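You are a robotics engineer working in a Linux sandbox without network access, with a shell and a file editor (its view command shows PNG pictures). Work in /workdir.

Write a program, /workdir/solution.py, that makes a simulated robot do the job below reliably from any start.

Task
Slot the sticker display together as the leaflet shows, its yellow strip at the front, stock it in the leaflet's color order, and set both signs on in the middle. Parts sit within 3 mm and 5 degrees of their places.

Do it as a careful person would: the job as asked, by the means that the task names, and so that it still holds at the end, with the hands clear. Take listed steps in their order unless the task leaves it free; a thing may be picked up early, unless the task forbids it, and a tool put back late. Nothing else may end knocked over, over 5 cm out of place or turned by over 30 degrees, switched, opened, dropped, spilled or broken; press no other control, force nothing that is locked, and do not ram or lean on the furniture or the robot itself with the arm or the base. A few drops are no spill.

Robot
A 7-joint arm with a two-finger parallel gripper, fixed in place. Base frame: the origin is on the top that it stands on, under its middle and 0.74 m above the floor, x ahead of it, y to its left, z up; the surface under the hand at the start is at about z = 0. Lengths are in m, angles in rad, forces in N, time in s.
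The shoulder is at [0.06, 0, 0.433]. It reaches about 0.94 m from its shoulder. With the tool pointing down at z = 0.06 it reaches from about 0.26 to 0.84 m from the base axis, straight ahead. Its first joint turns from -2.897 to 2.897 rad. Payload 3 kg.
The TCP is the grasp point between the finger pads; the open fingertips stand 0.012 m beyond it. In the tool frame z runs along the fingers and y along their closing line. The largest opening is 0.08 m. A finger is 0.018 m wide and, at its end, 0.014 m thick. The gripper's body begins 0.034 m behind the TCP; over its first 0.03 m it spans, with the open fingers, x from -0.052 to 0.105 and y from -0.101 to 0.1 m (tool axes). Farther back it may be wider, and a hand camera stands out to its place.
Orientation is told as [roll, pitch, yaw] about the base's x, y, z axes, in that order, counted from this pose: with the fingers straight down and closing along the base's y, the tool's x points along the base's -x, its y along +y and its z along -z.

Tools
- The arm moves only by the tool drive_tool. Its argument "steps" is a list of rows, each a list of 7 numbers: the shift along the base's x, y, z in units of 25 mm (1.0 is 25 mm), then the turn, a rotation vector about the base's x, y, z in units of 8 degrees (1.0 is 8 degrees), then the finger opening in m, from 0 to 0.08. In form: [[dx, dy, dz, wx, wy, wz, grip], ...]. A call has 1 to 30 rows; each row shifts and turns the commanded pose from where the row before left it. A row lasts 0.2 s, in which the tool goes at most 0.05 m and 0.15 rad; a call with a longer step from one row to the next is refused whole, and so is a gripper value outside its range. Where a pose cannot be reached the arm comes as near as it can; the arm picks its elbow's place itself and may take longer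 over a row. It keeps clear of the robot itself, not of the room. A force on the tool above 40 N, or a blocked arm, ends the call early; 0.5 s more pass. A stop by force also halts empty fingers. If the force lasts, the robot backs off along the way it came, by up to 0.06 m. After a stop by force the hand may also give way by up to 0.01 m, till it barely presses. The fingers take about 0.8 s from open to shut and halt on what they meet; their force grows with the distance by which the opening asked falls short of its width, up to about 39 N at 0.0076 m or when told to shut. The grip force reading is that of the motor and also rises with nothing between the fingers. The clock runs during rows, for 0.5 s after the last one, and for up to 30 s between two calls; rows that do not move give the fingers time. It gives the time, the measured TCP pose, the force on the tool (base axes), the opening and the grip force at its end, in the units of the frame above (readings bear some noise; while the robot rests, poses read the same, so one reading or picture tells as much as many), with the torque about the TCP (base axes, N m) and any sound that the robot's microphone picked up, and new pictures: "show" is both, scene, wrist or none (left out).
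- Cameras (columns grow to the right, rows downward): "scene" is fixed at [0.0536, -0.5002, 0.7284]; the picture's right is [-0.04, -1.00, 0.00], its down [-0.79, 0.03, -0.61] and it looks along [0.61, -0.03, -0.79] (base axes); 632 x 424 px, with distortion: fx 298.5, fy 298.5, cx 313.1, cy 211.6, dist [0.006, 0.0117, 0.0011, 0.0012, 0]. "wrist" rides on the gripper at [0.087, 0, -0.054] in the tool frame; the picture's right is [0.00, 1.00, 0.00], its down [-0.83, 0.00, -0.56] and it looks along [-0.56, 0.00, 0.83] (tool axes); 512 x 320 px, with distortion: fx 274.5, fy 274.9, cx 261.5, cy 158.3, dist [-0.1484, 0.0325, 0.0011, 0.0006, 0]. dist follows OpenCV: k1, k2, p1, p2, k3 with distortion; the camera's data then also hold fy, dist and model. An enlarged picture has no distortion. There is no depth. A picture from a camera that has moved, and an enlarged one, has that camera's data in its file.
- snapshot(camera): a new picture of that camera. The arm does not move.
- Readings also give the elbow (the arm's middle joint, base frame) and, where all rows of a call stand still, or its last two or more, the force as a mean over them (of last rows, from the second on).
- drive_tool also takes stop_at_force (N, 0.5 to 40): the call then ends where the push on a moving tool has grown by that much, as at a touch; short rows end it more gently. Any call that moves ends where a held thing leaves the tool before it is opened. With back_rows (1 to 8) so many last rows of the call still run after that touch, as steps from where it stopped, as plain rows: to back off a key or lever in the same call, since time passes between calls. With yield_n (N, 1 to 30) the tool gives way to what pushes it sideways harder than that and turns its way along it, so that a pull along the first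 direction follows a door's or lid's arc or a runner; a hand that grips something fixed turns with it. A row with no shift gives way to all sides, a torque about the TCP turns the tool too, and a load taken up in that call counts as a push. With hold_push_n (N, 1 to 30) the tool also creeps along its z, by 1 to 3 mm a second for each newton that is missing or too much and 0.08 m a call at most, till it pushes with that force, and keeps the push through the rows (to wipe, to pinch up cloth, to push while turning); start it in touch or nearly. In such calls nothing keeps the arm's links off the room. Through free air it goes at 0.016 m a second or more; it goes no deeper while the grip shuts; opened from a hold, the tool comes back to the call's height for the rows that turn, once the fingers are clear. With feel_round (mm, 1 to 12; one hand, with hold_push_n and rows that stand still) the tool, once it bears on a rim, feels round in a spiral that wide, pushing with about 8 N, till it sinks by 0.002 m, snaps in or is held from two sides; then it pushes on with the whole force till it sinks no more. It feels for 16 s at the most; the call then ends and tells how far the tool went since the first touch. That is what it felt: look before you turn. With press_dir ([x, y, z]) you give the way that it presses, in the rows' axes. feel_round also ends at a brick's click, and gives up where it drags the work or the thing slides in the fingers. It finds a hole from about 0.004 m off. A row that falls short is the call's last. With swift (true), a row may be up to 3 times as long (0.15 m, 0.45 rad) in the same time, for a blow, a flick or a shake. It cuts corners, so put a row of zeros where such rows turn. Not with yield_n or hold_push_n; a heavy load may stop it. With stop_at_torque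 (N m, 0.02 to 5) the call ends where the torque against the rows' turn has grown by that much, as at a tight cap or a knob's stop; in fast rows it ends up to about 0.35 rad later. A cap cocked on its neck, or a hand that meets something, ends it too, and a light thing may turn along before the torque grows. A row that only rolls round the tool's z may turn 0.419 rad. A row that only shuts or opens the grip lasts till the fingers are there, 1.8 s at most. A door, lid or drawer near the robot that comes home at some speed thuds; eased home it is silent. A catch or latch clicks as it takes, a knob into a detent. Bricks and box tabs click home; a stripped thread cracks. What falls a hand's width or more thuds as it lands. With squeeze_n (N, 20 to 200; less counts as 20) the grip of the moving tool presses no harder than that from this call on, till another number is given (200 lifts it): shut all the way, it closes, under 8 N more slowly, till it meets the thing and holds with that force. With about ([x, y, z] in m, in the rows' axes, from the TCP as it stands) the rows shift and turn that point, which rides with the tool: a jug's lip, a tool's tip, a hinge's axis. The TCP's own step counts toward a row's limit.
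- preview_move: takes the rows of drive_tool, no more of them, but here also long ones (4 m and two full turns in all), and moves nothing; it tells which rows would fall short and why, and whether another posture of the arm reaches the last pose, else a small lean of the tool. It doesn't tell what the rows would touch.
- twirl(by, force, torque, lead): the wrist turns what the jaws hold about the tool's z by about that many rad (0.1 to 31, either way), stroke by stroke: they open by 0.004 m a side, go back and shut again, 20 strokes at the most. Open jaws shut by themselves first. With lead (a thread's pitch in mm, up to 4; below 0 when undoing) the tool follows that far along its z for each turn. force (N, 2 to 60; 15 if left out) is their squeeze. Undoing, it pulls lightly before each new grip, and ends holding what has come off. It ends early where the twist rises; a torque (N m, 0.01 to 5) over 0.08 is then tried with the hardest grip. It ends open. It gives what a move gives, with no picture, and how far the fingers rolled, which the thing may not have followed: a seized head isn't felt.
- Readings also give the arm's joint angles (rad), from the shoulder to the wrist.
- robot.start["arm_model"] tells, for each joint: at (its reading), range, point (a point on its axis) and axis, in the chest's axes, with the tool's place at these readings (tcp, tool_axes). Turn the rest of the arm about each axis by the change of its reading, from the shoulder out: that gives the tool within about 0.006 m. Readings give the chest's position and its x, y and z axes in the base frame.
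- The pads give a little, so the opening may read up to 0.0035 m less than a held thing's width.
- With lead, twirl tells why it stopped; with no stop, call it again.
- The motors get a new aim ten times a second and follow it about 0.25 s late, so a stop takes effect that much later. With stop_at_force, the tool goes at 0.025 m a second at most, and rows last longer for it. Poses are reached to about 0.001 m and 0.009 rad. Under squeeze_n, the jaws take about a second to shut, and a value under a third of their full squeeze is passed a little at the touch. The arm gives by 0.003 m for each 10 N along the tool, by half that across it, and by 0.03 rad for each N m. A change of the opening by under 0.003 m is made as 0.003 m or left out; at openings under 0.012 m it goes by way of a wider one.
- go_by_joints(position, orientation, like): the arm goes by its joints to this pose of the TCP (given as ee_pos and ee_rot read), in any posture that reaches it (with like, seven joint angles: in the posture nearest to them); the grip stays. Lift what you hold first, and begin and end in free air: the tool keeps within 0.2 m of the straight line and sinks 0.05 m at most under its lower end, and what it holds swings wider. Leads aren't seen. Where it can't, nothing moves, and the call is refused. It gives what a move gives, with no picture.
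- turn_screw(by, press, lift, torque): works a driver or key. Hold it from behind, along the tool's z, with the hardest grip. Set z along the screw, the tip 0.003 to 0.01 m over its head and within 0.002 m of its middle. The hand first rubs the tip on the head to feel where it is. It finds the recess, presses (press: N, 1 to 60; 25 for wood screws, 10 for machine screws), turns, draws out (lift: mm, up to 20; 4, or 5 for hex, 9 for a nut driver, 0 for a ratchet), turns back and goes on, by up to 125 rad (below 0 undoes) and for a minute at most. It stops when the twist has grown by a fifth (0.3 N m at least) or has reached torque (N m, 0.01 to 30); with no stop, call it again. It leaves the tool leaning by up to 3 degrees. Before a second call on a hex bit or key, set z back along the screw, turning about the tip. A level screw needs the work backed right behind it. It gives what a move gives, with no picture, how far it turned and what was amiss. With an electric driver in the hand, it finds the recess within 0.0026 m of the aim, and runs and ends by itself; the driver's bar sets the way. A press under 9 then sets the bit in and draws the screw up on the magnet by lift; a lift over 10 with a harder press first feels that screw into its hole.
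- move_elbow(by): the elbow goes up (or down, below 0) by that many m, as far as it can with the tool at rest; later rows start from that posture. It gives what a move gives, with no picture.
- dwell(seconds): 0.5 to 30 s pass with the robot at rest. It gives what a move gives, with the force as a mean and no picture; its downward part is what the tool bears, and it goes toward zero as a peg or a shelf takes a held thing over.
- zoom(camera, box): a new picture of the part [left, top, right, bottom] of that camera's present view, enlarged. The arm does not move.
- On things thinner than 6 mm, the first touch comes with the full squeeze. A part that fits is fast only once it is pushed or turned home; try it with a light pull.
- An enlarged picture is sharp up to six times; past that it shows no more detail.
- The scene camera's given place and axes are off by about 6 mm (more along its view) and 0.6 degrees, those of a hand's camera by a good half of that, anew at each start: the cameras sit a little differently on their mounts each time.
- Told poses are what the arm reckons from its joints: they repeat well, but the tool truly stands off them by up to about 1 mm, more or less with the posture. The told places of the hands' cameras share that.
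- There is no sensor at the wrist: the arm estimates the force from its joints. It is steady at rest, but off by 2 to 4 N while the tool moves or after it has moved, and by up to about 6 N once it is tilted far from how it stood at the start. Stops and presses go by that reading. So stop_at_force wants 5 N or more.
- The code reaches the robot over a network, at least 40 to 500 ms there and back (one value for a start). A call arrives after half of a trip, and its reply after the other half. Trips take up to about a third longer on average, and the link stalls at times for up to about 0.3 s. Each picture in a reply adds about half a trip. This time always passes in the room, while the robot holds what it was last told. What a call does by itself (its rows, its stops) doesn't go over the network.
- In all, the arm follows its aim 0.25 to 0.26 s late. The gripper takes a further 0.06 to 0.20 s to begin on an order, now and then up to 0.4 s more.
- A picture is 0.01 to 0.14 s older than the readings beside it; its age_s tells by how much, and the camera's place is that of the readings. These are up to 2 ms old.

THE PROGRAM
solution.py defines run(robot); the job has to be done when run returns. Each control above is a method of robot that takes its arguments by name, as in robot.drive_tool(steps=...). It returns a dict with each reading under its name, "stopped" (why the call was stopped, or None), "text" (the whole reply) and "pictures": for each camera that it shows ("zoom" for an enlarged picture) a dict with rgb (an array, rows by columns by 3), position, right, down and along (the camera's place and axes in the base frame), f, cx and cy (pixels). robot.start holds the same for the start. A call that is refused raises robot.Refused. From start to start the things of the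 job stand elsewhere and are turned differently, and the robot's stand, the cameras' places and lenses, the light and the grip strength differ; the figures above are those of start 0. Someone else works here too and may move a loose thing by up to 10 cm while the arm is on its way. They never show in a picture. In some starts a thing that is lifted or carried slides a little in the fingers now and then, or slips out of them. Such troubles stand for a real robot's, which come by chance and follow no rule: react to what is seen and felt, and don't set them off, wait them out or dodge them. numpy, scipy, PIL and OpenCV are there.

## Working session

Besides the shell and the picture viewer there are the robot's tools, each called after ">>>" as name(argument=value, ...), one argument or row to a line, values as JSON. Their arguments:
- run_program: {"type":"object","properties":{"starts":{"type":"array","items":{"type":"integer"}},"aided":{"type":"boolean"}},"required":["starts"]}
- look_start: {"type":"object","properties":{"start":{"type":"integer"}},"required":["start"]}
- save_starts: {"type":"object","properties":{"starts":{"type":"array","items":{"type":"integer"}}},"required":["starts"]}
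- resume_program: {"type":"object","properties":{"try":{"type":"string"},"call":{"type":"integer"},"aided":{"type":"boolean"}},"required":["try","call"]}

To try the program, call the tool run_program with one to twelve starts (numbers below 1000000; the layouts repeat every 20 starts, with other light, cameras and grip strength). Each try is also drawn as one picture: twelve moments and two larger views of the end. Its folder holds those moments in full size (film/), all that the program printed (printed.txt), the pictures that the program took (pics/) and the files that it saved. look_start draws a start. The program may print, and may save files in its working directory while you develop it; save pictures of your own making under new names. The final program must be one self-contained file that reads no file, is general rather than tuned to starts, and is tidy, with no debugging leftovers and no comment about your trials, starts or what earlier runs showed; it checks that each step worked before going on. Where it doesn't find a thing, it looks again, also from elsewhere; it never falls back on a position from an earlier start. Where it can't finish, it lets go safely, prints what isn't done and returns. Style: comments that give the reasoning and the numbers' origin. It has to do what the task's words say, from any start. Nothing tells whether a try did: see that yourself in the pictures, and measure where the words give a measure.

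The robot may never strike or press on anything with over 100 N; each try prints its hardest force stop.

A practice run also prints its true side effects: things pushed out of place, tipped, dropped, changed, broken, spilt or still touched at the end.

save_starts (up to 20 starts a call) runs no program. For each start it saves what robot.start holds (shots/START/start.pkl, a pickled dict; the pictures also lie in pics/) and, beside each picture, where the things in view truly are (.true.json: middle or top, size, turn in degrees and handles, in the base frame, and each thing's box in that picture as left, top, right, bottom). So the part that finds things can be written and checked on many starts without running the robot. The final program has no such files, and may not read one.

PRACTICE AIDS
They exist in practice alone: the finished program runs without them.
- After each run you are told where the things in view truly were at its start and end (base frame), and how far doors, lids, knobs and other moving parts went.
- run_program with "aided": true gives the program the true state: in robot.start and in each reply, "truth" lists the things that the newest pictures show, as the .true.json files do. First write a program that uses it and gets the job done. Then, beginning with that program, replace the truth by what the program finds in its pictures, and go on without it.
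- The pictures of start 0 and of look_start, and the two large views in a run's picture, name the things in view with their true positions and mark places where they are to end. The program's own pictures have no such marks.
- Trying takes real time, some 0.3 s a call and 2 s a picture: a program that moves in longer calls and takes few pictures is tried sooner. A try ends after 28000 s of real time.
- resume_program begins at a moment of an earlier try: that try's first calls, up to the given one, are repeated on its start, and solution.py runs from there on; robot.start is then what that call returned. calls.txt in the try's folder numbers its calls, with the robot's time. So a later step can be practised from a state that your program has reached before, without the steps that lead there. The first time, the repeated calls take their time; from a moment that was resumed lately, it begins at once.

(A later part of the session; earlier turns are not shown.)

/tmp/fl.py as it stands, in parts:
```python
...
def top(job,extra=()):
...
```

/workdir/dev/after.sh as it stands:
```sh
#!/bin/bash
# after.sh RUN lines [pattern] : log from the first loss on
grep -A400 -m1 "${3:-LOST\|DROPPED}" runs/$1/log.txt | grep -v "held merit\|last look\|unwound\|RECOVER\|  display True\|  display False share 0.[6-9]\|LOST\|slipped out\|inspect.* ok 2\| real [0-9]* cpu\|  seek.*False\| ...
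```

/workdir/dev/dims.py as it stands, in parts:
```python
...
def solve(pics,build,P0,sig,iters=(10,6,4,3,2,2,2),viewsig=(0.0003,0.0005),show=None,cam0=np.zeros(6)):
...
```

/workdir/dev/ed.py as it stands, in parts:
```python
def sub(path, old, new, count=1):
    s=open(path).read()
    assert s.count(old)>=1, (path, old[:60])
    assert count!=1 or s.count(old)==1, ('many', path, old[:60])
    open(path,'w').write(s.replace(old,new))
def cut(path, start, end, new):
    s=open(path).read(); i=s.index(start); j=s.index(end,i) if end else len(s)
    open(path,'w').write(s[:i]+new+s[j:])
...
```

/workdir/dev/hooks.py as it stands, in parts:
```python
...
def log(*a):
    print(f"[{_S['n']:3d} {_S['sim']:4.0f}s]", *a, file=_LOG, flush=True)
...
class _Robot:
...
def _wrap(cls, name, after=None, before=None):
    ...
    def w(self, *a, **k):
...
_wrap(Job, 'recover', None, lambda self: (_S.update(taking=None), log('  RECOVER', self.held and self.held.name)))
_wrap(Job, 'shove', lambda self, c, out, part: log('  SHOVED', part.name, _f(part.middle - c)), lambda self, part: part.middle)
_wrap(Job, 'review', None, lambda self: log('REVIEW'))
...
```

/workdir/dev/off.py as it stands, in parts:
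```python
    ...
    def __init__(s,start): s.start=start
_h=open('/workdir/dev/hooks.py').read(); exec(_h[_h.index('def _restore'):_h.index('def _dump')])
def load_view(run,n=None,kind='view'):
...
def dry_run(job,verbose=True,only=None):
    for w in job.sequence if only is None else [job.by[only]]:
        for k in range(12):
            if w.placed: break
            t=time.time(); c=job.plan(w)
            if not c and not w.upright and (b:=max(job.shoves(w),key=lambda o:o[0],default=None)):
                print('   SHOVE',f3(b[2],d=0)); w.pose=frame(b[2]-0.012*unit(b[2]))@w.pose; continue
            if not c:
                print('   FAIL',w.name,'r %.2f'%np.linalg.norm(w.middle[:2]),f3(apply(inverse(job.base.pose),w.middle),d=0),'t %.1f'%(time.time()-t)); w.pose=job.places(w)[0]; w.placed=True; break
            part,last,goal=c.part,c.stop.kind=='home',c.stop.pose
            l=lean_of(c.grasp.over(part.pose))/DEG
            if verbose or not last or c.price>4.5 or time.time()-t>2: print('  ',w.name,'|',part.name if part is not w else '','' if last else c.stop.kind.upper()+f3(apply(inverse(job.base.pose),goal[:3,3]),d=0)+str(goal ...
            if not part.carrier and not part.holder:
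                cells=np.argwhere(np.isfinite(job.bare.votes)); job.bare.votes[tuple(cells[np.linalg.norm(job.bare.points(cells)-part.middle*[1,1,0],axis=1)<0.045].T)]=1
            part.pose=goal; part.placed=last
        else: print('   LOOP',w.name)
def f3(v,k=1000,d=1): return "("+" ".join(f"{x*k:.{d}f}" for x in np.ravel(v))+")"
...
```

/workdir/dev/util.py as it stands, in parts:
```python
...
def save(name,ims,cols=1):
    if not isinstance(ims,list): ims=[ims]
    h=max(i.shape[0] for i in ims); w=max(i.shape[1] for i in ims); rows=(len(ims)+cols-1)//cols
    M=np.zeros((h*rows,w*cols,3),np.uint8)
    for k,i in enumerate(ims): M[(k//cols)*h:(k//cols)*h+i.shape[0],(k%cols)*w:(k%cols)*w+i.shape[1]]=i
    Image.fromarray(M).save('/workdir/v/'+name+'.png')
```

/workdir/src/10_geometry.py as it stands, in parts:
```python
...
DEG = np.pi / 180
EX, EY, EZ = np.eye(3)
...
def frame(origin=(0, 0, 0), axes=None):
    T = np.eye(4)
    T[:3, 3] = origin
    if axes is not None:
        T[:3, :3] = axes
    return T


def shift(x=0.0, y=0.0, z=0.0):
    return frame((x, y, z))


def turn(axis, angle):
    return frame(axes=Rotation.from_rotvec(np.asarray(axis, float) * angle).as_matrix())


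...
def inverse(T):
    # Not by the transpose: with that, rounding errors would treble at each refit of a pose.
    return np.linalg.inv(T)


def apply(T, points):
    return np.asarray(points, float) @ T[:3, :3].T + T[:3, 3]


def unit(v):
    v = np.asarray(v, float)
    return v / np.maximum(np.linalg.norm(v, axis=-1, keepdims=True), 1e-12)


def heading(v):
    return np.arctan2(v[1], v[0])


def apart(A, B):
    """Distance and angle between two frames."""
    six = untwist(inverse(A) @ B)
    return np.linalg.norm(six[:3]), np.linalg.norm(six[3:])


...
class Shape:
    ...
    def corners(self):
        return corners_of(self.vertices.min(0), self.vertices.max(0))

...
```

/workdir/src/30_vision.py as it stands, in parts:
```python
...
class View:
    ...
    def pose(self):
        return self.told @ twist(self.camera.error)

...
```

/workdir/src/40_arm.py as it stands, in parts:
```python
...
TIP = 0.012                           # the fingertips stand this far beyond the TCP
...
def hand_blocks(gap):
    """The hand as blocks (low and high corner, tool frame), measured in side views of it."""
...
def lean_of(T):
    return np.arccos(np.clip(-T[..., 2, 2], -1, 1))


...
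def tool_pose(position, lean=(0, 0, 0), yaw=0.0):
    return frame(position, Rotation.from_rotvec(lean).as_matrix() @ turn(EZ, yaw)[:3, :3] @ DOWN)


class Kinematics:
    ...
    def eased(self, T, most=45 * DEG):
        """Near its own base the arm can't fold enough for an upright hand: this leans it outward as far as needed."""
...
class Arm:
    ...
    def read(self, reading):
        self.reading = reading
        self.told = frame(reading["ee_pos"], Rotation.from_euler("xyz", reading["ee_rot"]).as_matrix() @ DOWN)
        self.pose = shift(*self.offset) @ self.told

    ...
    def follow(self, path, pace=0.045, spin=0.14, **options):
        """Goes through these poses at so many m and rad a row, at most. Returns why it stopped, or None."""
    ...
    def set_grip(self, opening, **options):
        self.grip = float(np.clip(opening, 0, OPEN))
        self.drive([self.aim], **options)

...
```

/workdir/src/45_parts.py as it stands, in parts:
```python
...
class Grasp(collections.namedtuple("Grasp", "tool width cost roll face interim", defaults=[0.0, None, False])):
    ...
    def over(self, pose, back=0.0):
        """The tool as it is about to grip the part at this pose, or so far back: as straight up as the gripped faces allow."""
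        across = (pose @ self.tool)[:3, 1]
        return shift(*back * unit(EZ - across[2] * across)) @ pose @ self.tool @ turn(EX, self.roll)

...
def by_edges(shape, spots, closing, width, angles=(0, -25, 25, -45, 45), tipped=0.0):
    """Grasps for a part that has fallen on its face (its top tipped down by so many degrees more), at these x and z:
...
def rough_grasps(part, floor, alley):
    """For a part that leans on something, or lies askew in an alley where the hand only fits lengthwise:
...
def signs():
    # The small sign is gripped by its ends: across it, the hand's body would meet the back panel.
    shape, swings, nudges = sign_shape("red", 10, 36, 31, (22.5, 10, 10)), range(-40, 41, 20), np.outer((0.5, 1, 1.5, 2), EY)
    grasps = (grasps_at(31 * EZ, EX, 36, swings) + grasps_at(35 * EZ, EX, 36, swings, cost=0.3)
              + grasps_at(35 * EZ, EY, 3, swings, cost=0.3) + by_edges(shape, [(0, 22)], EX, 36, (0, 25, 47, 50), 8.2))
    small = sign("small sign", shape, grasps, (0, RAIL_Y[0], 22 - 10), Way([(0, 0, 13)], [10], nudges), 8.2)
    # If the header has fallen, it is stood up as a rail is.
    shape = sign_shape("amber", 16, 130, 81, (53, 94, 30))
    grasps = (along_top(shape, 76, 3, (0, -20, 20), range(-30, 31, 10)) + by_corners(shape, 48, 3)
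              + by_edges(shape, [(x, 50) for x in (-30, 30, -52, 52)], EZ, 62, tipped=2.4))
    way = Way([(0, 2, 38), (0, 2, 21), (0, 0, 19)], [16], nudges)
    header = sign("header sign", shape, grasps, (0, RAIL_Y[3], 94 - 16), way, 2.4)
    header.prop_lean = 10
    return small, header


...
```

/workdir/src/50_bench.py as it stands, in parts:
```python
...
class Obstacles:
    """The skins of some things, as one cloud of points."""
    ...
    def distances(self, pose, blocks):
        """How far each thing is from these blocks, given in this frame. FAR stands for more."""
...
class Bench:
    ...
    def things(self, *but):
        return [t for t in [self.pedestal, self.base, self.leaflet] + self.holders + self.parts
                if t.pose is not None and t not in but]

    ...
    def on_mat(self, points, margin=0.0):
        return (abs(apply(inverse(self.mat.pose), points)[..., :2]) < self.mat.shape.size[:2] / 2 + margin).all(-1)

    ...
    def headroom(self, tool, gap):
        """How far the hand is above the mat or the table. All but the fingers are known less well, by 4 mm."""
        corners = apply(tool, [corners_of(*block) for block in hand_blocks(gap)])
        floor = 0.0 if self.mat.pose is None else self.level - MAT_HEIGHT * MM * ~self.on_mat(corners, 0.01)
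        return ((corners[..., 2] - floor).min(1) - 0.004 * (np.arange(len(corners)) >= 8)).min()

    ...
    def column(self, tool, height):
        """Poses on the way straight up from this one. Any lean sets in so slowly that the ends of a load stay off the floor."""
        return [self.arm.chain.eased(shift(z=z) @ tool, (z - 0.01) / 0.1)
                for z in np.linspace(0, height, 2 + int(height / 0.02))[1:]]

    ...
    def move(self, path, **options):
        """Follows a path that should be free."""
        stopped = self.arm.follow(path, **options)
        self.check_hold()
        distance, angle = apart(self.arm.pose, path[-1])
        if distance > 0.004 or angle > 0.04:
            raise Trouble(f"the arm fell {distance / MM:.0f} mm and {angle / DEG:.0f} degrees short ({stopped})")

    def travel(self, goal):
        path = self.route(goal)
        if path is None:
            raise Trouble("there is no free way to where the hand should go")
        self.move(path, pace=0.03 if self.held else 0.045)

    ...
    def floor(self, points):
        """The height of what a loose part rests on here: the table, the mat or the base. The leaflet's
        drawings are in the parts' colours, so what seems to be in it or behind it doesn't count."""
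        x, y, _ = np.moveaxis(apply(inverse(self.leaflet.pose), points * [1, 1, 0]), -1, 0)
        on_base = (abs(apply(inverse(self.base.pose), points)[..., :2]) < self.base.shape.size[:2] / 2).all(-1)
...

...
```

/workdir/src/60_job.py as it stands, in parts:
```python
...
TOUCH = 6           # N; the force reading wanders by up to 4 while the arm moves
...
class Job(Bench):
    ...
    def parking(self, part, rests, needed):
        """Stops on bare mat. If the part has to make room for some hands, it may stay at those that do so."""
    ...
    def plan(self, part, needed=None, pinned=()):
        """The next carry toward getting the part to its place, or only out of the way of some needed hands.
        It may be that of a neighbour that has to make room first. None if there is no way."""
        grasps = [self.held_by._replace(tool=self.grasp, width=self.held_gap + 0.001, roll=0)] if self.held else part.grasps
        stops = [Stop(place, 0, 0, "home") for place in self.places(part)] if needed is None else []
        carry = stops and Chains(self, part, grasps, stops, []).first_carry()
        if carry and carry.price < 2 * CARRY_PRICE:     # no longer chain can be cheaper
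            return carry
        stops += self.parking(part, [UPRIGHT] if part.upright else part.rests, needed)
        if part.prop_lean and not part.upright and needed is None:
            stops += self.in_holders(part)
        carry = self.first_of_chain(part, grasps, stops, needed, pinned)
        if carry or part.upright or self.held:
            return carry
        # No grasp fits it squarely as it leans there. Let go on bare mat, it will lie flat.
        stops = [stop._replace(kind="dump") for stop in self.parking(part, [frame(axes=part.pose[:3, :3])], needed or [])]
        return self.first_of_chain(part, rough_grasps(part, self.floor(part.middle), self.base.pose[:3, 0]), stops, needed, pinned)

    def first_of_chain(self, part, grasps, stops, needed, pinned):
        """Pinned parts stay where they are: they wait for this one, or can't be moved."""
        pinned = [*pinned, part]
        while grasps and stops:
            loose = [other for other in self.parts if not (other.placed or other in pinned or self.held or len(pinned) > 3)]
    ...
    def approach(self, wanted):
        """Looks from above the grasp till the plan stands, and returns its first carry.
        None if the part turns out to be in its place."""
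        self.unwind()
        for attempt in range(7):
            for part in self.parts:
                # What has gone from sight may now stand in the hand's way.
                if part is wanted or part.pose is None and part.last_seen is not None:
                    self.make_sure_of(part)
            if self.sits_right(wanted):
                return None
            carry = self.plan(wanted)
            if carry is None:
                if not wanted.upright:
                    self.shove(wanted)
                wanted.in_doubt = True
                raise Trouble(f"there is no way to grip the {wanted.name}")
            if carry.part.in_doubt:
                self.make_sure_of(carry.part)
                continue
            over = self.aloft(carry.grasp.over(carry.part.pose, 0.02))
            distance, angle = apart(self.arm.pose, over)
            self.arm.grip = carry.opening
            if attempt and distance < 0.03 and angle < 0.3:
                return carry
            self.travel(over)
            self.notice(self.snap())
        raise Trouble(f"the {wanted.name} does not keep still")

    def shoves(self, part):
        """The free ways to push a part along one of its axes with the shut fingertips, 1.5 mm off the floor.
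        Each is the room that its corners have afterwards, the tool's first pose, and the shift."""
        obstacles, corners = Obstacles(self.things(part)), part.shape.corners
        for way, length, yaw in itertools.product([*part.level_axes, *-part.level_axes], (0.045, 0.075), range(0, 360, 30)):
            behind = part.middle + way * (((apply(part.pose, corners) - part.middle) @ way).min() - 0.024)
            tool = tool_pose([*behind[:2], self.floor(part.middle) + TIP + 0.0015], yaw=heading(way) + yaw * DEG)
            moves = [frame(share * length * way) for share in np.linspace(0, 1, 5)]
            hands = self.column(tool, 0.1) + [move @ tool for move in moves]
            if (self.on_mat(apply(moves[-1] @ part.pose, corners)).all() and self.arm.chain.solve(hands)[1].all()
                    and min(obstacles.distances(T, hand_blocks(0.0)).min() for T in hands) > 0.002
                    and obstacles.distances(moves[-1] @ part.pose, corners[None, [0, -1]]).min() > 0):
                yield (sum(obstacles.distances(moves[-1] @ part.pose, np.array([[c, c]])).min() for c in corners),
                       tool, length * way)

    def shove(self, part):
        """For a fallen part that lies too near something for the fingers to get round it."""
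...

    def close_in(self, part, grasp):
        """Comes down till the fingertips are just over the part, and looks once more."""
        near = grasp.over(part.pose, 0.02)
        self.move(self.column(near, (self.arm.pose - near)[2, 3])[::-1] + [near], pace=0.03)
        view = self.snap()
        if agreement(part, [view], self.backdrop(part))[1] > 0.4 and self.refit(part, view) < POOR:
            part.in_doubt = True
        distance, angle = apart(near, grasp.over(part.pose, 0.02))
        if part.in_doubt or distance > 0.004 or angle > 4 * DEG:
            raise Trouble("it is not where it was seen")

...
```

```bash
cd /workdir && cat src/40_arm.py
```

```text
# ----------------------------------------------------------------------------
# The arm
# ----------------------------------------------------------------------------

DOWN = np.diag([-1.0, 1.0, -1.0])     # the tool's axes where ee_rot reads zero
ROW_SHIFT, ROW_TURN = 0.025, 8 * DEG  # the units of a row of drive_tool
TIP = 0.012                           # the fingertips stand this far beyond the TCP
OPEN = 0.08


class Trouble(Exception):
    """A step did not work; the message says what was seen or felt."""


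@functools.lru_cache
def hand_blocks(gap):
    """The hand as blocks (low and high corner, tool frame), measured in side views of it."""
    inner = gap / 2 / MM
    finger = [((-9, inner, -6), (9, inner + 14.5, 12)),         # pad and tip
              ((-10, inner + 6, -11), (10, inner + 18.5, -6)),  # the slant above it
              ((-10, inner + 8, -16), (10, inner + 22.5, -11)),
              ((-11, inner + 8, -34), (11, inner + 26.5, -16))]
    blocks = finger + [((x0, -y1, z0), (x1, -y0, z1)) for (x0, y0, z0), (x1, y1, z1) in finger]
    blocks += [((-24, -102, -60), (24, 102, -34)),              # body
               ((-33, -104, -130), (33, 104, -60)),
               ((-53, -45, -93), (-26, 45, -55)),               # housing behind it
               ((69, -14, -91), (106, 14, -54)),                # camera
               ((30, -7, -106), (80, 7, -70)),                  # its stalk
               ((-60, -60, -280), (60, 60, -105))]              # wrist
    return np.array(blocks, float) * MM


def lowest(tools, blocks):
    """The height of each block's lowest corner, for one tool pose or many."""
    up = tools[..., None, 2, :3]
    return tools[..., None, 2, 3] + np.minimum(up * blocks[:, 0], up * blocks[:, 1]).sum(-1)


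@functools.cache
def fingers_shape(gap):
    """The fingers (gap in mm) and the body as the hand camera sees them: they hide things, and the
    rim of each black pad is a landmark on the tool."""
    shape = Shape("white", 1000.0)
    for low, high in hand_blocks(gap * MM)[:9] / MM:
        shape.solid(corners_of(low - [1, 0.4, 0], high + [0, 0.4, 0]))
    shape.edge_step = 0.2
    for out in (EY, -EY):
        corner = 9 * EX + (gap / 2 + 9.4) * out + 9.4 * EZ
        shape.edge(corner - EZ, corner - 14 * EZ, EX, EX, bright=out)
        shape.edge(corner - out, corner - 9 * out, EX, EX, bright=EZ)
    return shape


def lean_of(T):
    return np.arccos(np.clip(-T[..., 2, 2], -1, 1))


def yaw_of(T):
    """What is left of a tool pose without its lean: a turn about the vertical."""
    return np.arctan2(-T[..., 1, 0] - T[..., 0, 1], T[..., 1, 1] - T[..., 0, 0])


def tool_pose(position, lean=(0, 0, 0), yaw=0.0):
    return frame(position, Rotation.from_rotvec(lean).as_matrix() @ turn(EZ, yaw)[:3, :3] @ DOWN)


class Kinematics:
    """The chain that robot.start describes. It only sorts out poses that the arm can't take."""

    def __init__(self, start):
        model, chest = start["arm_model"], np.array(start["chest position"])
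        self.at = np.array(model["at"])
        self.low, self.high = np.array(model["range"]).T
        self.middle = (self.low + self.high) / 2
        self.points = np.array(model["point"]) + chest
        self.axes = unit(model["axis"])
        self.tool = frame(model["tcp"] + chest, Rotation.from_matrix(np.transpose(model["tool_axes"])).as_matrix())
        self.shoulder = self.points[1]
        wrist = apply(inverse(self.tool), self.points[5])
        self.wrist_back, self.wrist_aside = -wrist[2], np.linalg.norm(wrist[:2])
        folded = self.at + (np.arange(7) == 3) * (self.high[3] - 0.1 - self.at[3])
        self.nearest = np.linalg.norm(self.forward(folded[None])[1][0, 5] - self.shoulder)

    def forward(self, joints):
        """Tool poses, and each joint's point and axis, for rows of joint angles."""
        R, t = np.tile(np.eye(3), (len(joints), 1, 1)), np.zeros((len(joints), 3))
        points, axes = [], []
        for i, (point, axis) in enumerate(zip(self.points, self.axes)):
            points.append(R @ point + t)
            axes.append(R @ axis)
            R = R @ Rotation.from_rotvec(np.outer(joints[:, i] - self.at[i], axis)).as_matrix()
            t = points[-1] - R @ point
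        tools = np.tile(np.eye(4), (len(joints), 1, 1))
        tools[:, :3, :3], tools[:, :3, 3] = R @ self.tool[:3, :3], R @ self.tool[:3, 3] + t
        return tools, np.stack(points, 1), np.stack(axes, 1)

    def wrist_turn(self, T):
        """The last joint's angle for this pose, roughly; it has no wrap inside its range."""
        angle = np.arctan2(T[..., 1, 3] - self.shoulder[1], T[..., 0, 3] - self.shoulder[0]) - yaw_of(T)
        return self.middle[6] + (angle - self.middle[6] + np.pi) % (2 * np.pi) - np.pi

    def solve(self, poses, spare=0.06):
        """Joint angles with the elbow up, and whether each pose is reached, spare rad off the stops."""
        poses = np.array(poses)
        joints = np.array([[heading(T[:3, 3] - self.shoulder), 0.5, 0, 1.9, 0, 0.7, self.wrist_turn(T)]
                           for T in poses])
        low, high = self.low + spare, self.high - spare
        low[3] = 0.5    # the arm is straight at 0.47: beyond that the elbow would snap through
        for k in range(40):
            tools, points, axes = self.forward(joints)
            spin = Rotation.from_matrix(poses[:, :3, :3] @ tools[:, :3, :3].transpose(0, 2, 1)).as_rotvec()
            error = np.c_[poses[:, :3, 3] - tools[:, :3, 3], 0.2 * spin]
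            reached = np.linalg.norm(error, axis=1) < 0.001
            if reached.all():
                break
            J = np.concatenate([np.cross(axes, tools[:, None, :3, 3] - points), 0.2 * axes], 2)
            ease = np.where((joints <= low) | (joints >= high), 0.2, 1.0) * [1, 1, 0.3, 1, 0.6, 1, 1]
            J = J * ease[:, :, None]
            damped = J.transpose(0, 2, 1) @ J + (2e-3 if k < 8 else 5e-5) * np.eye(6)
            step = ease * (J @ np.linalg.solve(damped, error[:, :, None]))[:, :, 0]
            step *= np.minimum(1, 0.4 / np.maximum(abs(step).max(1, keepdims=True), 1e-9))
            joints = np.clip(joints + step, low, high)
        return joints, reached

    def eased(self, T, most=45 * DEG):
        """Near its own base the arm can't fold enough for an upright hand: this leans it outward as far as needed."""
        out = unit((T[:3, 3] - self.shoulder) * [1, 1, 0])
        for lean in np.arange(0, np.clip(most, 0.01, 45 * DEG), 1.5 * DEG):
            axes = turn(np.cross(EZ, out), lean)[:3, :3] @ T[:3, :3]
            wrist = T[:3, 3] - self.wrist_back * axes[:, 2] - self.wrist_aside * unit(out - (out @ axes[:, 2]) * axes[:, 2])
            if np.linalg.norm(wrist - self.shoulder) > self.nearest:
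                break
        return frame(T[:3, 3], axes)

    def swing(self, A, B, step=0.03):
        """Poses on the way from A to B, turning the way that keeps the last joint in its range."""
        ends = [np.r_[T[:3, 3], unit(np.cross(-EZ, T[:3, 2])) * lean_of(T), self.wrist_turn(T)] for T in (A, B)]
        change = ends[1] - ends[0]
        count = 1 + int(max(np.linalg.norm(change[:3]), 0.25 * np.linalg.norm(change[3:])) / step)
        return [tool_pose(e[:3], e[3:6], heading(e[:3] - self.shoulder) - e[6])
                for e in np.linspace(*ends, count + 1)[1:]]


class Arm:
    """Moves in the base frame, on top of drive_tool's relative rows."""

    def __init__(self, robot):
        self.robot = robot
        self.chain = Kinematics(robot.start)
        self.grip = OPEN
        self.offset = np.zeros(3)     # from the readings to where the pictures put the hand
        self.read(robot.start)
        # Rows add to the commanded pose, which no reading tells. The hand stands up to 0.5 mm off it, anew
        # after each move, so rows reckoned from the readings would add that error to the next one.
        self.aim = self.told

    def read(self, reading):
        self.reading = reading
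        self.told = frame(reading["ee_pos"], Rotation.from_euler("xyz", reading["ee_rot"]).as_matrix() @ DOWN)
        self.pose = shift(*self.offset) @ self.told

    @property
    def gap(self):
        return self.reading["finger_gap"]

    @property
    def commanded(self):
        return shift(*self.offset) @ self.aim

    def drive(self, ends, **options):
        """One call, with a row for each of these poses (as the readings would tell them)."""
        legs = list(itertools.pairwise([self.aim, *ends]))
        rows = [[*(B[:3, 3] - A[:3, 3]) / ROW_SHIFT, *Rotation.from_matrix(B[:3, :3] @ A[:3, :3].T).as_rotvec() / ROW_TURN,
                 self.grip] for A, B in legs]
        self.read(self.robot.drive_tool(steps=np.array(rows).tolist(), **options))
        stopped = self.reading["stopped"]
        if not stopped:
            self.aim = ends[-1]
        elif "row's line" in stopped:
            spots = [between(A, B, share) for A, B in legs for share in np.linspace(0, 1, 6)]
            self.aim = min(spots, key=lambda T: np.linalg.norm((T - self.told)[:3, 3]))
        else:
            self.aim = self.told
        return stopped

    def follow(self, path, pace=0.045, spin=0.14, **options):
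        """Goes through these poses at so many m and rad a row, at most. Returns why it stopped, or None."""
        ends, feeling = [self.aim], "stop_at_force" in options
        path = shift(*-self.offset) @ np.array(path)
        for T, following in itertools.zip_longest(path, path[1:]):
            last = ends[-1]
            need = (np.array(apart(last, T)) / [pace, spin]).max()
            # In free air, a corner gets a row's end but a gentle bend needn't.
            if feeling or following is None or need > 0.5 or (
                    need > 0.02 and unit((T - last)[:3, 3]) @ unit((following - T)[:3, 3]) < 0.95):
                ends += [between(last, T, share) for share in np.linspace(0, 1, 2 + int(need))[1:]]
        for first in range(1, len(ends), 30):
            if self.drive(ends[first:first + 30], **options):
                return self.reading["stopped"]
        if not feeling:     # the readings slowly correct the aim; twice their scatter off, they overrule it
            off = (np.array(apart(self.aim, self.told)) / [0.0008, 0.007]).max()
            self.aim = between(self.aim, self.told, max(0.2, 1 - 1 / max(off, 1)))
        return None

    def set_grip(self, opening, **options):
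        self.grip = float(np.clip(opening, 0, OPEN))
        self.drive([self.aim], **options)

    def unwind(self):
        """Takes the plainest posture for the present pose: the elbow straight over the line to the hand."""
        with contextlib.suppress(self.robot.Refused):
            self.read(self.robot.go_by_joints(position=self.reading["ee_pos"], orientation=self.reading["ee_rot"],
                                              like=[0, 0, 0, 2.0, 0, 0.8, 0]))
            self.aim = self.told
```

```bash
cd /workdir && cat /tmp/fl.py /tmp/fls.sh; cat dev/ed.py; dev/after.sh 026_start91 24 | cut -c1-200 | tail -22; dev/after.sh 026_start97 40 | cut -c1-200 | tail -24; ls runs/026_start91/state* runs/026_start97/state* | tail -40 | xargs -n1 basename | tr '\n' ' '
```

```text
exec(open('/workdir/dev/off.py').read().split("if __name__")[0])
import re
def state_for(run,name):
    for l in open(f'/workdir/runs/{run}/log.txt'):
        m=re.match(r'\[\s*(\d+)\s+\d+s\] '+name.upper()+' real',l)
        if m: return int(m.group(1))
def fallen(run,name,seed):
    rng=np.random.default_rng([seed,int(run[-2:]),len(name)])
    n=state_for(run,name); job,_=load_view(run,n,'state'); p=job.by[name]; p.may_lie=True
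    home=p.middle.copy()
    for k in range(2000):
        s=rng.uniform(0.1,0.9); spot=home*(1-s)+job.base.middle*s+rng.normal(size=3)*(0.03+k*5e-5)
        st=stance(p.shape,p.rests[1+rng.integers(2)])
        T=frame([*spot[:2],0])@turn(EZ,rng.uniform(0,6.28))@st
        pts=apply(T,p.shape.skin); fl=job.floor(pts)
        if not np.ptp(fl)<0.001 or fl[0]<job.level-0.001: continue
        T=shift(z=fl[0])@T
        if Obstacles(job.things(p)).distances(T,p.shape.corners[None,[0,-1]]).min()>0.002: break
    p.pose=T
    print('==',run,seed,name,f3(apply(inverse(job.base.pose),p.middle),d=0),'r %.2f'%np.linalg.norm(p.middle[:2]),'dir %.0f'%(((heading(T[:3,0])-heading(p.middle))/DEG+90)%180-90),'room %.0f'%(1000*Obstacles(job.things(p)).distances(T,p.shape.corners[None,[0,-1]]).min()))
    return job,p
def top(job,extra=()):
    im=np.full((420,820,3),60,np.uint8)
    for t in job.things()+list(extra):
        q=apply(inverse(job.base.pose),apply(t.pose,t.shape.vertices))[:,:2]*1000*[1,-1]+[400,300]
        c=PALETTE.get(t.shape.colour,[(0,0,0)])[-1]
        cv2.polylines(im,[cv2.convexHull(q.astype(np.int32))],True,c,1)
    q=apply(inverse(job.base.pose),apply(job.mat.pose,job.mat.shape.vertices))[:,:2]*1000*[1,-1]+[400,300]
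    cv2.polylines(im,[cv2.convexHull(q.astype(np.int32))],True,(100,100,255),1)
    return im
if __name__=='__main__' and len(sys.argv)>3:
  for name in sys.argv[2].split(','):
    for run in sys.argv[3:]:
        job,p=fallen(run,name,int(sys.argv[1])); dry_run(job,True,name)
#!/bin/bash
# fls.sh seed names -> compact
R=$(for k in 61 63 65 66 67 69 70 71 72 73 76; do echo 023_start$k; done)
timeout 560 python3 -u /tmp/fl.py $1 "$2" $R > /tmp/fl_$3.txt 2>&1
sed 's/023_start//' /tmp/fl_$3.txt | awk '/^==/{printf "\n%s:",$0; next} /FAIL|LOOP|SHOVE/{printf " %s",$1; next} /DUMP/{printf " D"; next} /HOLDER/{printf " H"; next} /\|  MAT/{printf " M"; next} /MAT/{printf " b"; next} /Error/{print; next} {printf " ."}'
def sub(path, old, new, count=1):
    s=open(path).read()
    assert s.count(old)>=1, (path, old[:60])
    assert count!=1 or s.count(old)==1, ('many', path, old[:60])
    open(path,'w').write(s.replace(old,new))
def cut(path, start, end, new):
    s=open(path).read(); i=s.index(start); j=s.index(end,i) if end else len(s)
    open(path,'w').write(s[:i]+new+s[j:])
G,K,V,A,P,B,N,J=['/workdir/src/'+f+'.py' for f in ('10_geometry','20_kit','30_vision','40_arm','45_parts','50_bench','55_plans','60_job')]
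[ 81  201s]    goal (662.7 -58.8 166.8) text time_s: 201.3 ee_pos: [0.6663, -0.0577, 0.1752] ee_rot: [-0.005, 0.057, 2.356] contact_force: [-1.5, -0.1
[ 83  206s] STOPPED stopped in row 11: the held thing left the tool; the commanded pose is now the measured one
[ 92  237s]   STUDIED right side True [0.6, 1.79] at (7 105 -0) up [-0.06  1.   -0.07]  TRUE-est (1 -1 0) 94/94 yaw 41
[ 92  237s]   plan right side cpu 0.7 None
[ 92  237s]   SHOVED right side (0.0 0.0 0.0)
[ 92  237s] TROUBLE in approach : there is no way to grip the right side
[107  295s]   STUDIED right side True [0.89, 1.78] at (7 104 -0) up [-0.06  1.   -0.07]  TRUE-est (1 -0 0) 94/94 yaw 41
[107  295s]   plan right side cpu 0.7 None
[107  295s]   SHOVED right side (0.0 0.0 0.0)
[107  295s] TROUBLE in approach : there is no way to grip the right side
[121  349s]   STUDIED right side True [0.98, 1.78] at (7 105 -0) up [-0.06  1.   -0.07]  TRUE-est (1 -0 -0) 94/94 yaw 41
[121  349s]   plan right side cpu 0.7 None
[121  349s]   SHOVED right side (0.0 0.0 0.0)
[121  349s] TROUBLE in approach : there is no way to grip the right side
[135  403s]   STUDIED right side True [1.03, 1.79] at (7 105 -0) up [-0.06  1.   -0.07]  TRUE-est (1 -0 -0) 94/94 yaw 41
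[135  403s]   plan right side cpu 0.6 None
[135  403s]   SHOVED right side (0.0 0.0 0.0)
[135  403s] TROUBLE in approach : there is no way to grip the right side
[149  457s]   STUDIED right side True [1.01, 1.79] at (7 105 -1) up [-0.06  1.   -0.07]  TRUE-est (1 -0 0) 94/94 yaw 41
[149  457s]   plan right side cpu 0.6 None
[149  457s]   SHOVED right side (0.0 0.0 0.0)
[149  457s] TROUBLE in approach : there is no way to grip the right side
[224  534s]   STUDIED header sign True [1.12, 1.4, 1.23] at (-8 95 -10) up [0.13 0.99 0.06] 
[224  534s]   plan header sign cpu 0.6 None
[224  534s]   SHOVED header sign (0.0 0.0 0.0)
[224  534s] TROUBLE in approach : there is no way to grip the header sign
[237  586s]   STUDIED header sign True [0.98, 1.4, 1.4] at (-8 95 -11) up [0.13 0.99 0.06] 
[237  586s]   plan header sign cpu 0.6 None
[237  586s]   SHOVED header sign (0.0 0.0 0.0)
[237  586s] TROUBLE in approach : there is no way to grip the header sign
[250  637s]   STUDIED header sign True [0.98, 1.44, 1.44] at (-8 95 -10) up [0.13 0.99 0.05] 
[250  637s]   plan header sign cpu 0.5 None
[250  637s]   SHOVED header sign (0.0 0.0 0.0)
[250  637s] TROUBLE in approach : there is no way to grip the header sign
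[263  688s]   STUDIED header sign True [1.12, 1.4, 1.25] at (-8 96 -10) up [0.13 0.99 0.04] 
[263  688s]   plan header sign cpu 0.6 None
[263  688s]   SHOVED header sign (0.0 0.0 0.0)
[263  688s] TROUBLE in approach : there is no way to grip the header sign
[265  696s] REVIEW
[281  747s]   STUDIED header sign True [1.12, 1.45, 1.27] at (-8 95 -10) up [0.13 0.99 0.05] 
[281  747s]   plan header sign cpu 0.6 None
[281  747s]   SHOVED header sign (0.0 0.0 0.0)
[281  747s] TROUBLE in approach : there is no way to grip the header sign
[295  799s]   STUDIED header sign True [1.0, 1.39, 1.26] at (-8 95 -10) up [0.13 0.99 0.06] 
[295  799s]   plan header sign cpu 0.6 None
[295  799s]   SHOVED header sign (0.0 0.0 0.0)
state025.pkl state039.pkl state053.pkl state070.pkl state083.pkl state094.pkl state109.pkl state123.pkl state137.pkl state024.pkl state038.pkl state052.pkl state066.pkl state080.pkl state093.pkl state106.pkl state119.pkl state132.pkl state155.pkl state177.pkl state190.pkl state202.pkl state213.pkl state226.pkl state239.pkl state252.pkl state271.pkl state283.pkl state297.pkl state311.pkl state325.pkl state340.pkl 
```

```bash
cd /workdir && sed -n '/RIGHT SIDE/,/STUDIED/p' runs/026_start91/log.txt | head -20 | cut -c1-250; cat > /tmp/t1.py <<'E'
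import sys; sys.argv=sys.argv[:1]
exec(open('/tmp/fl.py').read())
ims=[]
for run,n in (('026_start91',94),('026_start97',226)):
    job,_=load_view(run,n,'state'); ims.append(top(job)[60:380,150:662].copy())
for run,n in (('026_start91',90),('026_start97',222)):
    fs=sorted(glob.glob(f'/workdir/runs/{run}/view*.pkl')); n=min((int(f[-7:-4]) for f in fs),key=lambda k:abs(k-n))
    job,v=load_view(run,n); ims.append(np.ascontiguousarray(v.rgb.astype(np.uint8)[::-1,::-1]))
save('a',ims,2)
E
python3 /tmp/t1.py
```

```text
[ 70  183s] RIGHT SIDE real 236 cpu 26 j3 -0.5
[ 74  189s]   last look 1.72 (0.2 0.1 0.0)(-0.0 -0.0 0.0)  TRUE-est (-0 -1 -0) tilt 0/0 yaw 0
[ 77  194s]   took right side (22 0 76) w 6 open 24 gap 5.9 lean 0 roll 0 price 3.12 r 0.48  TRUE-est (-0 -1 -0) tilt 0/0 yaw 0
[ 80  200s]   DROPPED ON PURPOSE right side from 90 mm
[ 81  201s] TROUBLE in move : the arm fell 9 mm and 0 degrees short (None)
[ 81  201s]    goal (662.7 -58.8 166.8) text time_s: 201.3 ee_pos: [0.6663, -0.0577, 0.1752] ee_rot: [-0.005, 0.057, 2.356] contact_force: [-1.5, -0.1, 18.1] torque: [0.27, 0.24, -0.08] finger_gap: 0.0043 grasp_force: 40.9 joint angles: [0.267, 0.592
[ 81  201s]   RECOVER right side
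[ 83  206s] STOPPED stopped in row 11: the held thing left the tool; the commanded pose is now the measured one | time_s: 206.2 ee_pos: [0.5085, -0.1329, 0.2005] ee_rot: [-0.018, 0.019, 1.595] contact_force: [1.2, 0.0, 0.5] torque: [0.1, 0.14, -0.03]
[ 83  206s]   LOST right side
[ 83  206s] TROUBLE in move : it slipped out of the fingers
[ 83  206s] RIGHT SIDE real 268 cpu 27 j3 -0.6
[ 85  212s]   seek right side False False 
[ 92  237s]   STUDIED right side True [0.6, 1.79] at (7 105 -0) up [-0.06  1.   -0.07]  TRUE-est (1 -1 0) tilt 94/94 yaw 41
[ 94  245s] RIGHT SIDE real 301 cpu 33 j3 -1.1
[ 96  256s]   unwound [2.101, 0.339, -2.18, 2.224, 0.305, 1.131, -0.239] [0.023, -0.185, -0.023, 2.232, -0.007, 1.087, 0.003]
[ 99  264s]   display False share 0.79 (0.0 0.1 0.3)(0.0 -0.0 -0.0)
[107  295s]   STUDIED right side True [0.89, 1.78] at (7 104 -0) up [-0.06  1.   -0.07]  TRUE-est (1 -0 0) tilt 94/94 yaw 41
[109  303s] RIGHT SIDE real 340 cpu 38 j3 -0.7
[113  318s]   display False share 0.78 (-0.5 -0.3 0.1)(0.0 0.0 -0.1)
[121  349s]   STUDIED right side True [0.98, 1.78] at (7 105 -0) up [-0.06  1.   -0.07]  TRUE-est (1 -0 -0) tilt 94/94 yaw 41
```

View /workdir/v/a.png

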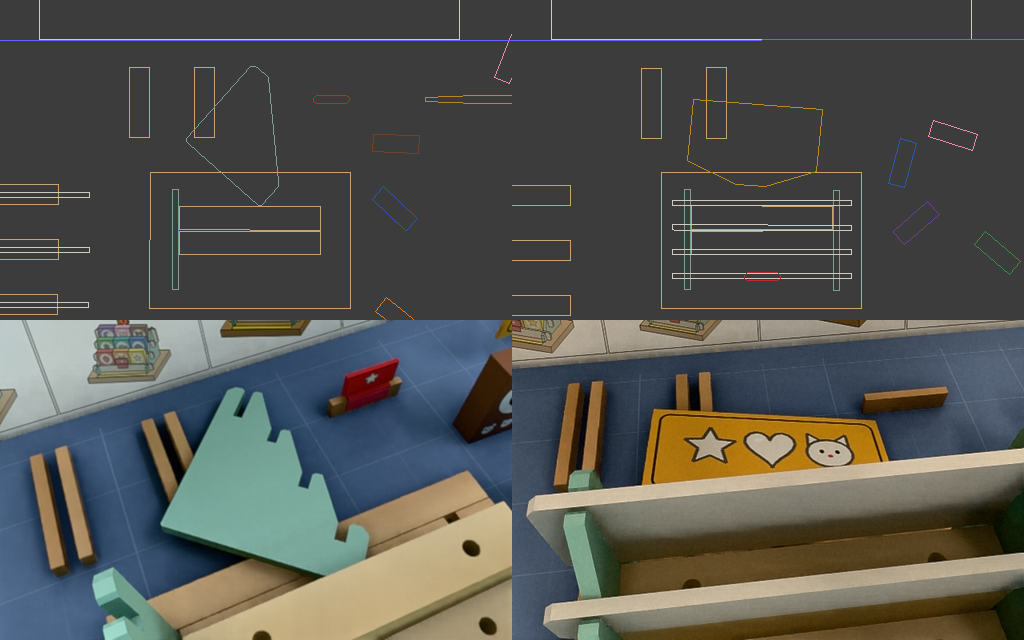

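```bash
cd /workdir && cat > /tmp/t2.py <<'E'
import sys; sys.argv=sys.argv[:1]
exec(open('/tmp/fl.py').read())
for run,n,name in (('026_start91',94,'right side'),('026_start97',226,'header sign')):
    job,_=load_view(run,n,'state'); p=job.by[name]
    G=rough_grasps(p,job.floor(p.middle),job.base.pose[:3,0])
    stops=[s._replace(kind='dump') for s in job.parking(p,[frame(axes=p.pose[:3,:3])],[])]
    print(run,len(G),'grasps',len(stops),'stops', 'floor',job.floor(p.middle),job.level)
    ob=Obstacles(job.things(p)); B=inverse(job.base.pose)
    rows=[]
    for g in G:
        T=g.over(p.pose); d=ob.distances(T,hand_blocks(g.entry_gap)); df=ob.distances(T,hand_blocks(g.entry_gap)[:8])
        rows.append((d.min(),f3((B@T)[:3,3],d=0),'close %.0f'%(heading((B@T)[:3,1])/DEG),'lean %.0f'%(lean_of(T)/DEG),'w %.0f'%(g.width*1000),[ob.things[i].name+('F' if df[i]<0.0015 else '') for i in np.nonzero(d<0.0015)[0]],job.arm.chain.solve([T])[1][0],'head %.1f'%(1000*job.headroom(T,g.entry_gap))))
    for r in sorted(rows,key=lambda r:(len(r[5]),-r[0]))[:10]: print('  ',*r[1:])
E
python3 /tmp/t2.py
```

```text
026_start91 88 grasps 32 stops floor 0.0087899786988621 0.0087899786988621
   (7 144 -2) close 138 lean 0 w 48 [] True head 4.2
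   (7 144 -2) close -42 lean 0 w 48 [] True head 4.2
   (8 159 -1) close -42 lean 25 w 30 [] True head 2.4
   (2 164 -2) close 0 lean 25 w 34 [] True head 1.4
   (2 164 -5) close -180 lean 0 w 34 [] True head 1.4
   (1 118 4) close 138 lean 25 w 74 ['holderF'] True head 7.0
   (1 118 4) close -42 lean 25 w 74 ['holderF'] True head 7.0
   (1 133 -1) close 138 lean 0 w 55 ['holderF'] True head 5.5
   (1 133 -1) close -42 lean 0 w 55 ['holderF'] True head 5.5
   (7 144 1) close -42 lean 25 w 48 ['high step'] True head 4.2
026_start97 41 grasps 16 stops floor 0.008542241140894993 0.008542241140894993
   (-11 63 -3) close 175 lean 25 w 31 ['baseF', 'right side', 'back panel'] True head 0.8
   (-11 63 -3) close -5 lean 25 w 31 ['baseF', 'right side', 'back panel'] True head 0.8
   (37 101 -5) close -95 lean 0 w 62 ['baseF', 'high step', 'rear rail', 'back panel'] True head 0.8
   (37 101 -5) close 85 lean 0 w 62 ['baseF', 'high step', 'rear rail', 'back panel'] True head 0.8
   (25 102 -5) close -95 lean 0 w 62 ['baseF', 'high step', 'rear rail', 'back panel'] True head 0.8
   (25 102 -5) close 85 lean 0 w 62 ['baseF', 'high step', 'rear rail', 'back panel'] True head 0.8
   (49 100 -5) close -95 lean 0 w 62 ['baseF', 'high step', 'right side', 'rear rail', 'back panel'] True head 0.8
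   (49 100 -5) close 85 lean 0 w 62 ['baseF', 'high step', 'right side', 'rear rail', 'back panel'] True head 0.8
   (49 100 -3) close -95 lean 25 w 62 ['baseF', 'low step', 'high step', 'rear rail', 'back panel'] True head 0.8
   (37 101 -3) close 85 lean 25 w 62 ['baseF', 'low step', 'high step', 'right side', 'rear rail', 'back panel'] True head 0.8
```

```bash
cd /workdir && cp -r src /tmp/src_026 && cat > /tmp/e.py <<'E'
exec(open('/workdir/dev/ed.py').read())
sub(J,'''        # No grasp fits it squarely as it leans there. Let go on bare mat, it will lie flat.
        stops = [stop._replace(kind="dump") for stop in self.parking(part, [frame(axes=part.pose[:3, :3])], needed or [])]
        return self.first_of_chain(part, rough_grasps(part, self.floor(part.middle), self.base.pose[:3, 0]), stops, needed, pinned)
''','''        # No grasp fits it squarely as it leans there. Let go on bare mat, it will lie flat.
        # If it is propped up, the fingertips may reach lower than it does.
        raised = shift(z=np.clip(part.bottom - self.level, 0, 0.015))
        stops = [stop._replace(kind="dump", pose=raised @ stop.pose)
                 for stop in self.parking(part, [frame(axes=part.pose[:3, :3])], needed or [])]
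        grasps = rough_grasps(part, self.floor(part.middle), self.base.pose[:3, 0])
        return self.first_of_chain(part, grasps, stops, needed, pinned)
''')
cut(J,'    def shoves(self, part):','    def close_in(','''    def drags(self, part):
        """The free ways to draw a flat part over the floor under the shut fingertips, the shortest first.
        Each is the tool's poses along it."""
        obstacles, skin = Obstacles(self.things(part)), apply(part.pose, part.shape.skin)
        spot = skin.mean(0)
        spot[2] = skin[np.linalg.norm((skin - spot)[:, :2], axis=1) < 0.015, 2].max() + TIP
        for length, way in itertools.product((0.04, 0.07, 0.1), range(0, 360, 30)):
            shifts = np.outer(np.linspace(0, length, 6), apply(turn(EZ, way * DEG), EX))
            poses = [frame(s + 0.003 * EZ) @ part.pose for s in shifts[1:]]     # just off what it rests on
            if (not self.on_mat(apply(poses[-1], part.shape.corners)).all()
                    or min(obstacles.distances(T, part.shape.corners[None, [0, -1]]).min() for T in poses) == 0):
                continue
            for yaw in range(0, 360, 30):
                first = self.arm.chain.eased(tool_pose(spot, yaw=yaw * DEG))
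                tools = [frame(s) @ first for s in shifts]
                hands = self.column(first, 0.1) + tools
                if (min(obstacles.distances(T, hand_blocks(0.0)).min() for T in hands) > 0.003
                        and self.arm.chain.solve(hands)[1].all()):
                    yield tools
                    break

    def drag(self, part):
        """For a fallen part that lies where the hand can't get round it: draws it to where there is a way."""
        found = part.pose
        for tools in self.drags(part):
            part.pose = tools[-1] @ inverse(tools[0]) @ found
            hopeful = not any(apart(tools[-1], mishap)[0] < 0.025 for mishap in self.mishaps) and self.plan(part)
            part.pose = found
            if hopeful:
                break
        else:
            return
        self.mishaps.append(tools[-1])      # should it stick on the way, the next try goes elsewhere
        self.arm.set_grip(0.0)
        self.travel(shift(z=0.03) @ tools[0])
        self.move([shift(z=0.006) @ tools[0]], pace=0.005, stop_at_force=TOUCH)
        self.arm.follow([shift(z=-0.006) @ tools[0]], pace=0.0013, stop_at_force=TOUCH)
        self.arm.follow([tools[-1] @ inverse(tools[0]) @ self.arm.commanded], pace=0.005, hold_push_n=8)
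        part.pose = frame((self.arm.pose - tools[0])[:3, 3] * [1, 1, 0]) @ found
        self.move(self.column(self.arm.pose, 0.06), pace=0.015)

''')
sub(J,'self.shove(wanted)','self.drag(wanted)')
sub(P,'''              + by_edges(shape, [(x, 50) for x in (-30, 30, -52, 52)], EZ, 62, tipped=2.4))''','''              + by_edges(shape, [(x, 50) for x in (-30, 30, -52, 52)], EZ, 62, tipped=2.4)
              + by_edges(shape, [(0, 8)], EX, 30, (0, -25, 25, 35, 45), 2.4))''')
sub('/workdir/dev/hooks.py',"_wrap(Job, 'shove', lambda self, c, out, part: log('  SHOVED'","_wrap(Job, 'drag', lambda self, c, out, part: log('  DRAGGED'")
sub('/workdir/dev/off.py',"""            if not c and not w.upright and (b:=max(job.shoves(w),key=lambda o:o[0],default=None)):
                print('   SHOVE',f3(b[2],d=0)); w.pose=frame(b[2]-0.012*unit(b[2]))@w.pose; continue
""","""            if not c and not w.upright:
                found=w.pose; n=0
                for tools in job.drags(w):
                    w.pose=tools[-1]@inverse(tools[0])@found; n+=1
                    if c:=job.plan(w): print('   DRAG',n,f3(job.base.pose[:3,:3].T@(w.pose-found)[:3,3],d=0),'t %.1f'%(time.time()-t)); break
                else: w.pose=found; print('   NODRAG',n)
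""")
E
python3 /tmp/e.py; sed -i 's/FAIL|LOOP|SHOVE/FAIL|LOOP|DRAG/' /tmp/fls.sh
cat > /tmp/t3.py <<'E'
import sys; sys.argv=sys.argv[:1]
exec(open('/tmp/fl.py').read())
for run,n,name in (('026_start91',94,'right side'),('026_start97',226,'header sign')):
    job,_=load_view(run,n,'state'); print(run); dry_run(job,True,name)
E
python3 /tmp/t3.py; (/tmp/fls.sh 1 "left side,right side" a > /tmp/o_a.txt &  /tmp/fls.sh 1 "small sign,header sign" b > /tmp/o_b.txt; wait); cat /tmp/o_a.txt /tmp/o_b.txt
```

```text
026_start91
   right side |  DUMP(312 22 4)[-0.1  1.  -0.1] (26 2 81) w 48 lean 0 0 roll 0 price 2.04 open 55 t 1.0
   right side | purple box MAT(142 152 -18)[0. 0. 1.] (0 0 60) w 46 lean 0 0 roll 0 price 0.50 open 62 t 3.4
   right side | header sign MAT(52 162 -18)[0. 0. 1.] (20 0 76) w 3 lean 0 0 roll 0 price 1.00 open 24 t 2.8
   right side |  MAT(-159 99 32)[-1.  0.  0.] (-20 13 27) w 54 lean 42 45 roll 0 price 3.56 open 61 t 0.8
   right side |  MAT(-288 122 -18)[0. 0. 1.] (-6 0 46) w 6 lean 45 45 roll 0 price 2.95 open 24 t 0.4
   right side |   (22 0 76) w 6 lean 0 0 roll 0 price 0.32 open 24 t 0.0
026_start97
   NODRAG 0
   FAIL header sign r 0.49 (-8 95 -10) t 0.9

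== 61 1 left side (-187 116 -15) r 0.43 dir -42 room 6: b M M .
== 63 1 left side (106 131 -15) r 0.54 dir -65 room 8: b M b b M M .
== 65 1 left side (-198 117 -15) r 0.33 dir -52 room 8: NODRAG FAIL
== 66 1 left side (-224 132 -15) r 0.36 dir -53 room 6: b M b b M M .
== 67 1 left side (-176 116 -15) r 0.35 dir -35 room 3: NODRAG FAIL
== 69 1 left side (-176 125 -15) r 0.38 dir -18 room 6: b M M M .
== 70 1 left side (-187 127 -15) r 0.38 dir 74 room 16: b M M M .
== 71 1 left side (-183 115 -15) r 0.45 dir 74 room 4: D b M b b M M .
== 72 1 left side (48 135 -15) r 0.49 dir 48 room 14: NODRAG FAIL
== 73 1 left side (-210 129 -15) r 0.37 dir 52 room 9: b M M .
== 76 1 left side (-211 129 -15) r 0.37 dir 26 room 3: NODRAG FAIL
== 61 1 right side (-277 129 -15) r 0.38 dir -59 room 4: b M M .
== 63 1 right side (-199 123 -15) r 0.38 dir -12 room 15: NODRAG FAIL
== 65 1 right side (-188 123 -15) r 0.34 dir 67 room 6: D D D D D D D D D D D D LOOP
== 66 1 right side (20 130 -15) r 0.48 dir -42 room 4: b M b M M M .
== 67 1 right side (-184 123 -15) r 0.34 dir -29 room 8: b M b M M .
== 69 1 right side (-183 107 -15) r 0.39 dir -19 room 3: M M M .
== 70 1 right side (-194 143 -15) r 0.36 dir -5 room 2: M b M M .
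== 71 1 right side (-277 125 -15) r 0.42 dir -85 room 8: b M M .
== 72 1 right side (-187 124 -15) r 0.38 dir -8 room 12: b b b M b b M M .
== 73 1 right side (-174 133 -15) r 0.37 dir 68 room 3: b M M M .
== 76 1 right side (-188 127 -15) r 0.38 dir 72 room 17: b M b M M .
== 61 1 small sign (69 113 -14) r 0.60 dir -8 room 20: NODRAG FAIL
== 63 1 small sign (20 152 -14) r 0.46 dir -17 room 20: D M b b b .
== 65 1 small sign (132 105 -14) r 0.60 dir -55 room 20: M b .
== 66 1 small sign (113 104 -14) r 0.56 dir 45 room 19: b b M b .
== 67 1 small sign (11 148 -15) r 0.48 dir 58 room 20: b M .
== 69 1 small sign (14 93 -14) r 0.50 dir -89 room 2: D M b b .
== 70 1 small sign (51 135 -14) r 0.50 dir 80 room 9: b b M b .
== 71 1 small sign (10 172 -14) r 0.51 dir 9 room 11: D D D D D D D D D D D D LOOP
== 72 1 small sign (90 115 -14) r 0.54 dir 67 room 20: NODRAG FAIL
== 73 1 small sign (68 104 -14) r 0.53 dir -9 room 13: b M b b .
== 76 1 small sign (153 114 -14) r 0.59 dir -46 room 20: b M b b .
== 61 1 header sign (159 107 -15) r 0.67 dir -15 room 20: H M .
== 63 1 header sign (224 97 -15) r 0.65 dir 80 room 20: H M .
== 65 1 header sign (169 110 -15) r 0.63 dir 62 room 16: M H M .
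== 66 1 header sign (177 56 -15) r 0.64 dir -12 room 15: M H M .
== 67 1 header sign (231 45 -15) r 0.72 dir -46 room 20: H M .
== 69 1 header sign (180 102 -15) r 0.61 dir 16 room 20: H M .
== 70 1 header sign (208 78 -15) r 0.65 dir -4 room 20: H M .
== 71 1 header sign (-196 101 -15) r 0.46 dir 59 room 3: H M .
== 72 1 header sign (159 37 -15) r 0.64 dir -23 room 3: H M .
== 73 1 header sign (193 129 -15) r 0.61 dir 28 room 20: H M .
== 76 1 header sign (169 111 -15) r 0.60 dir -28 room 17: H M .
```

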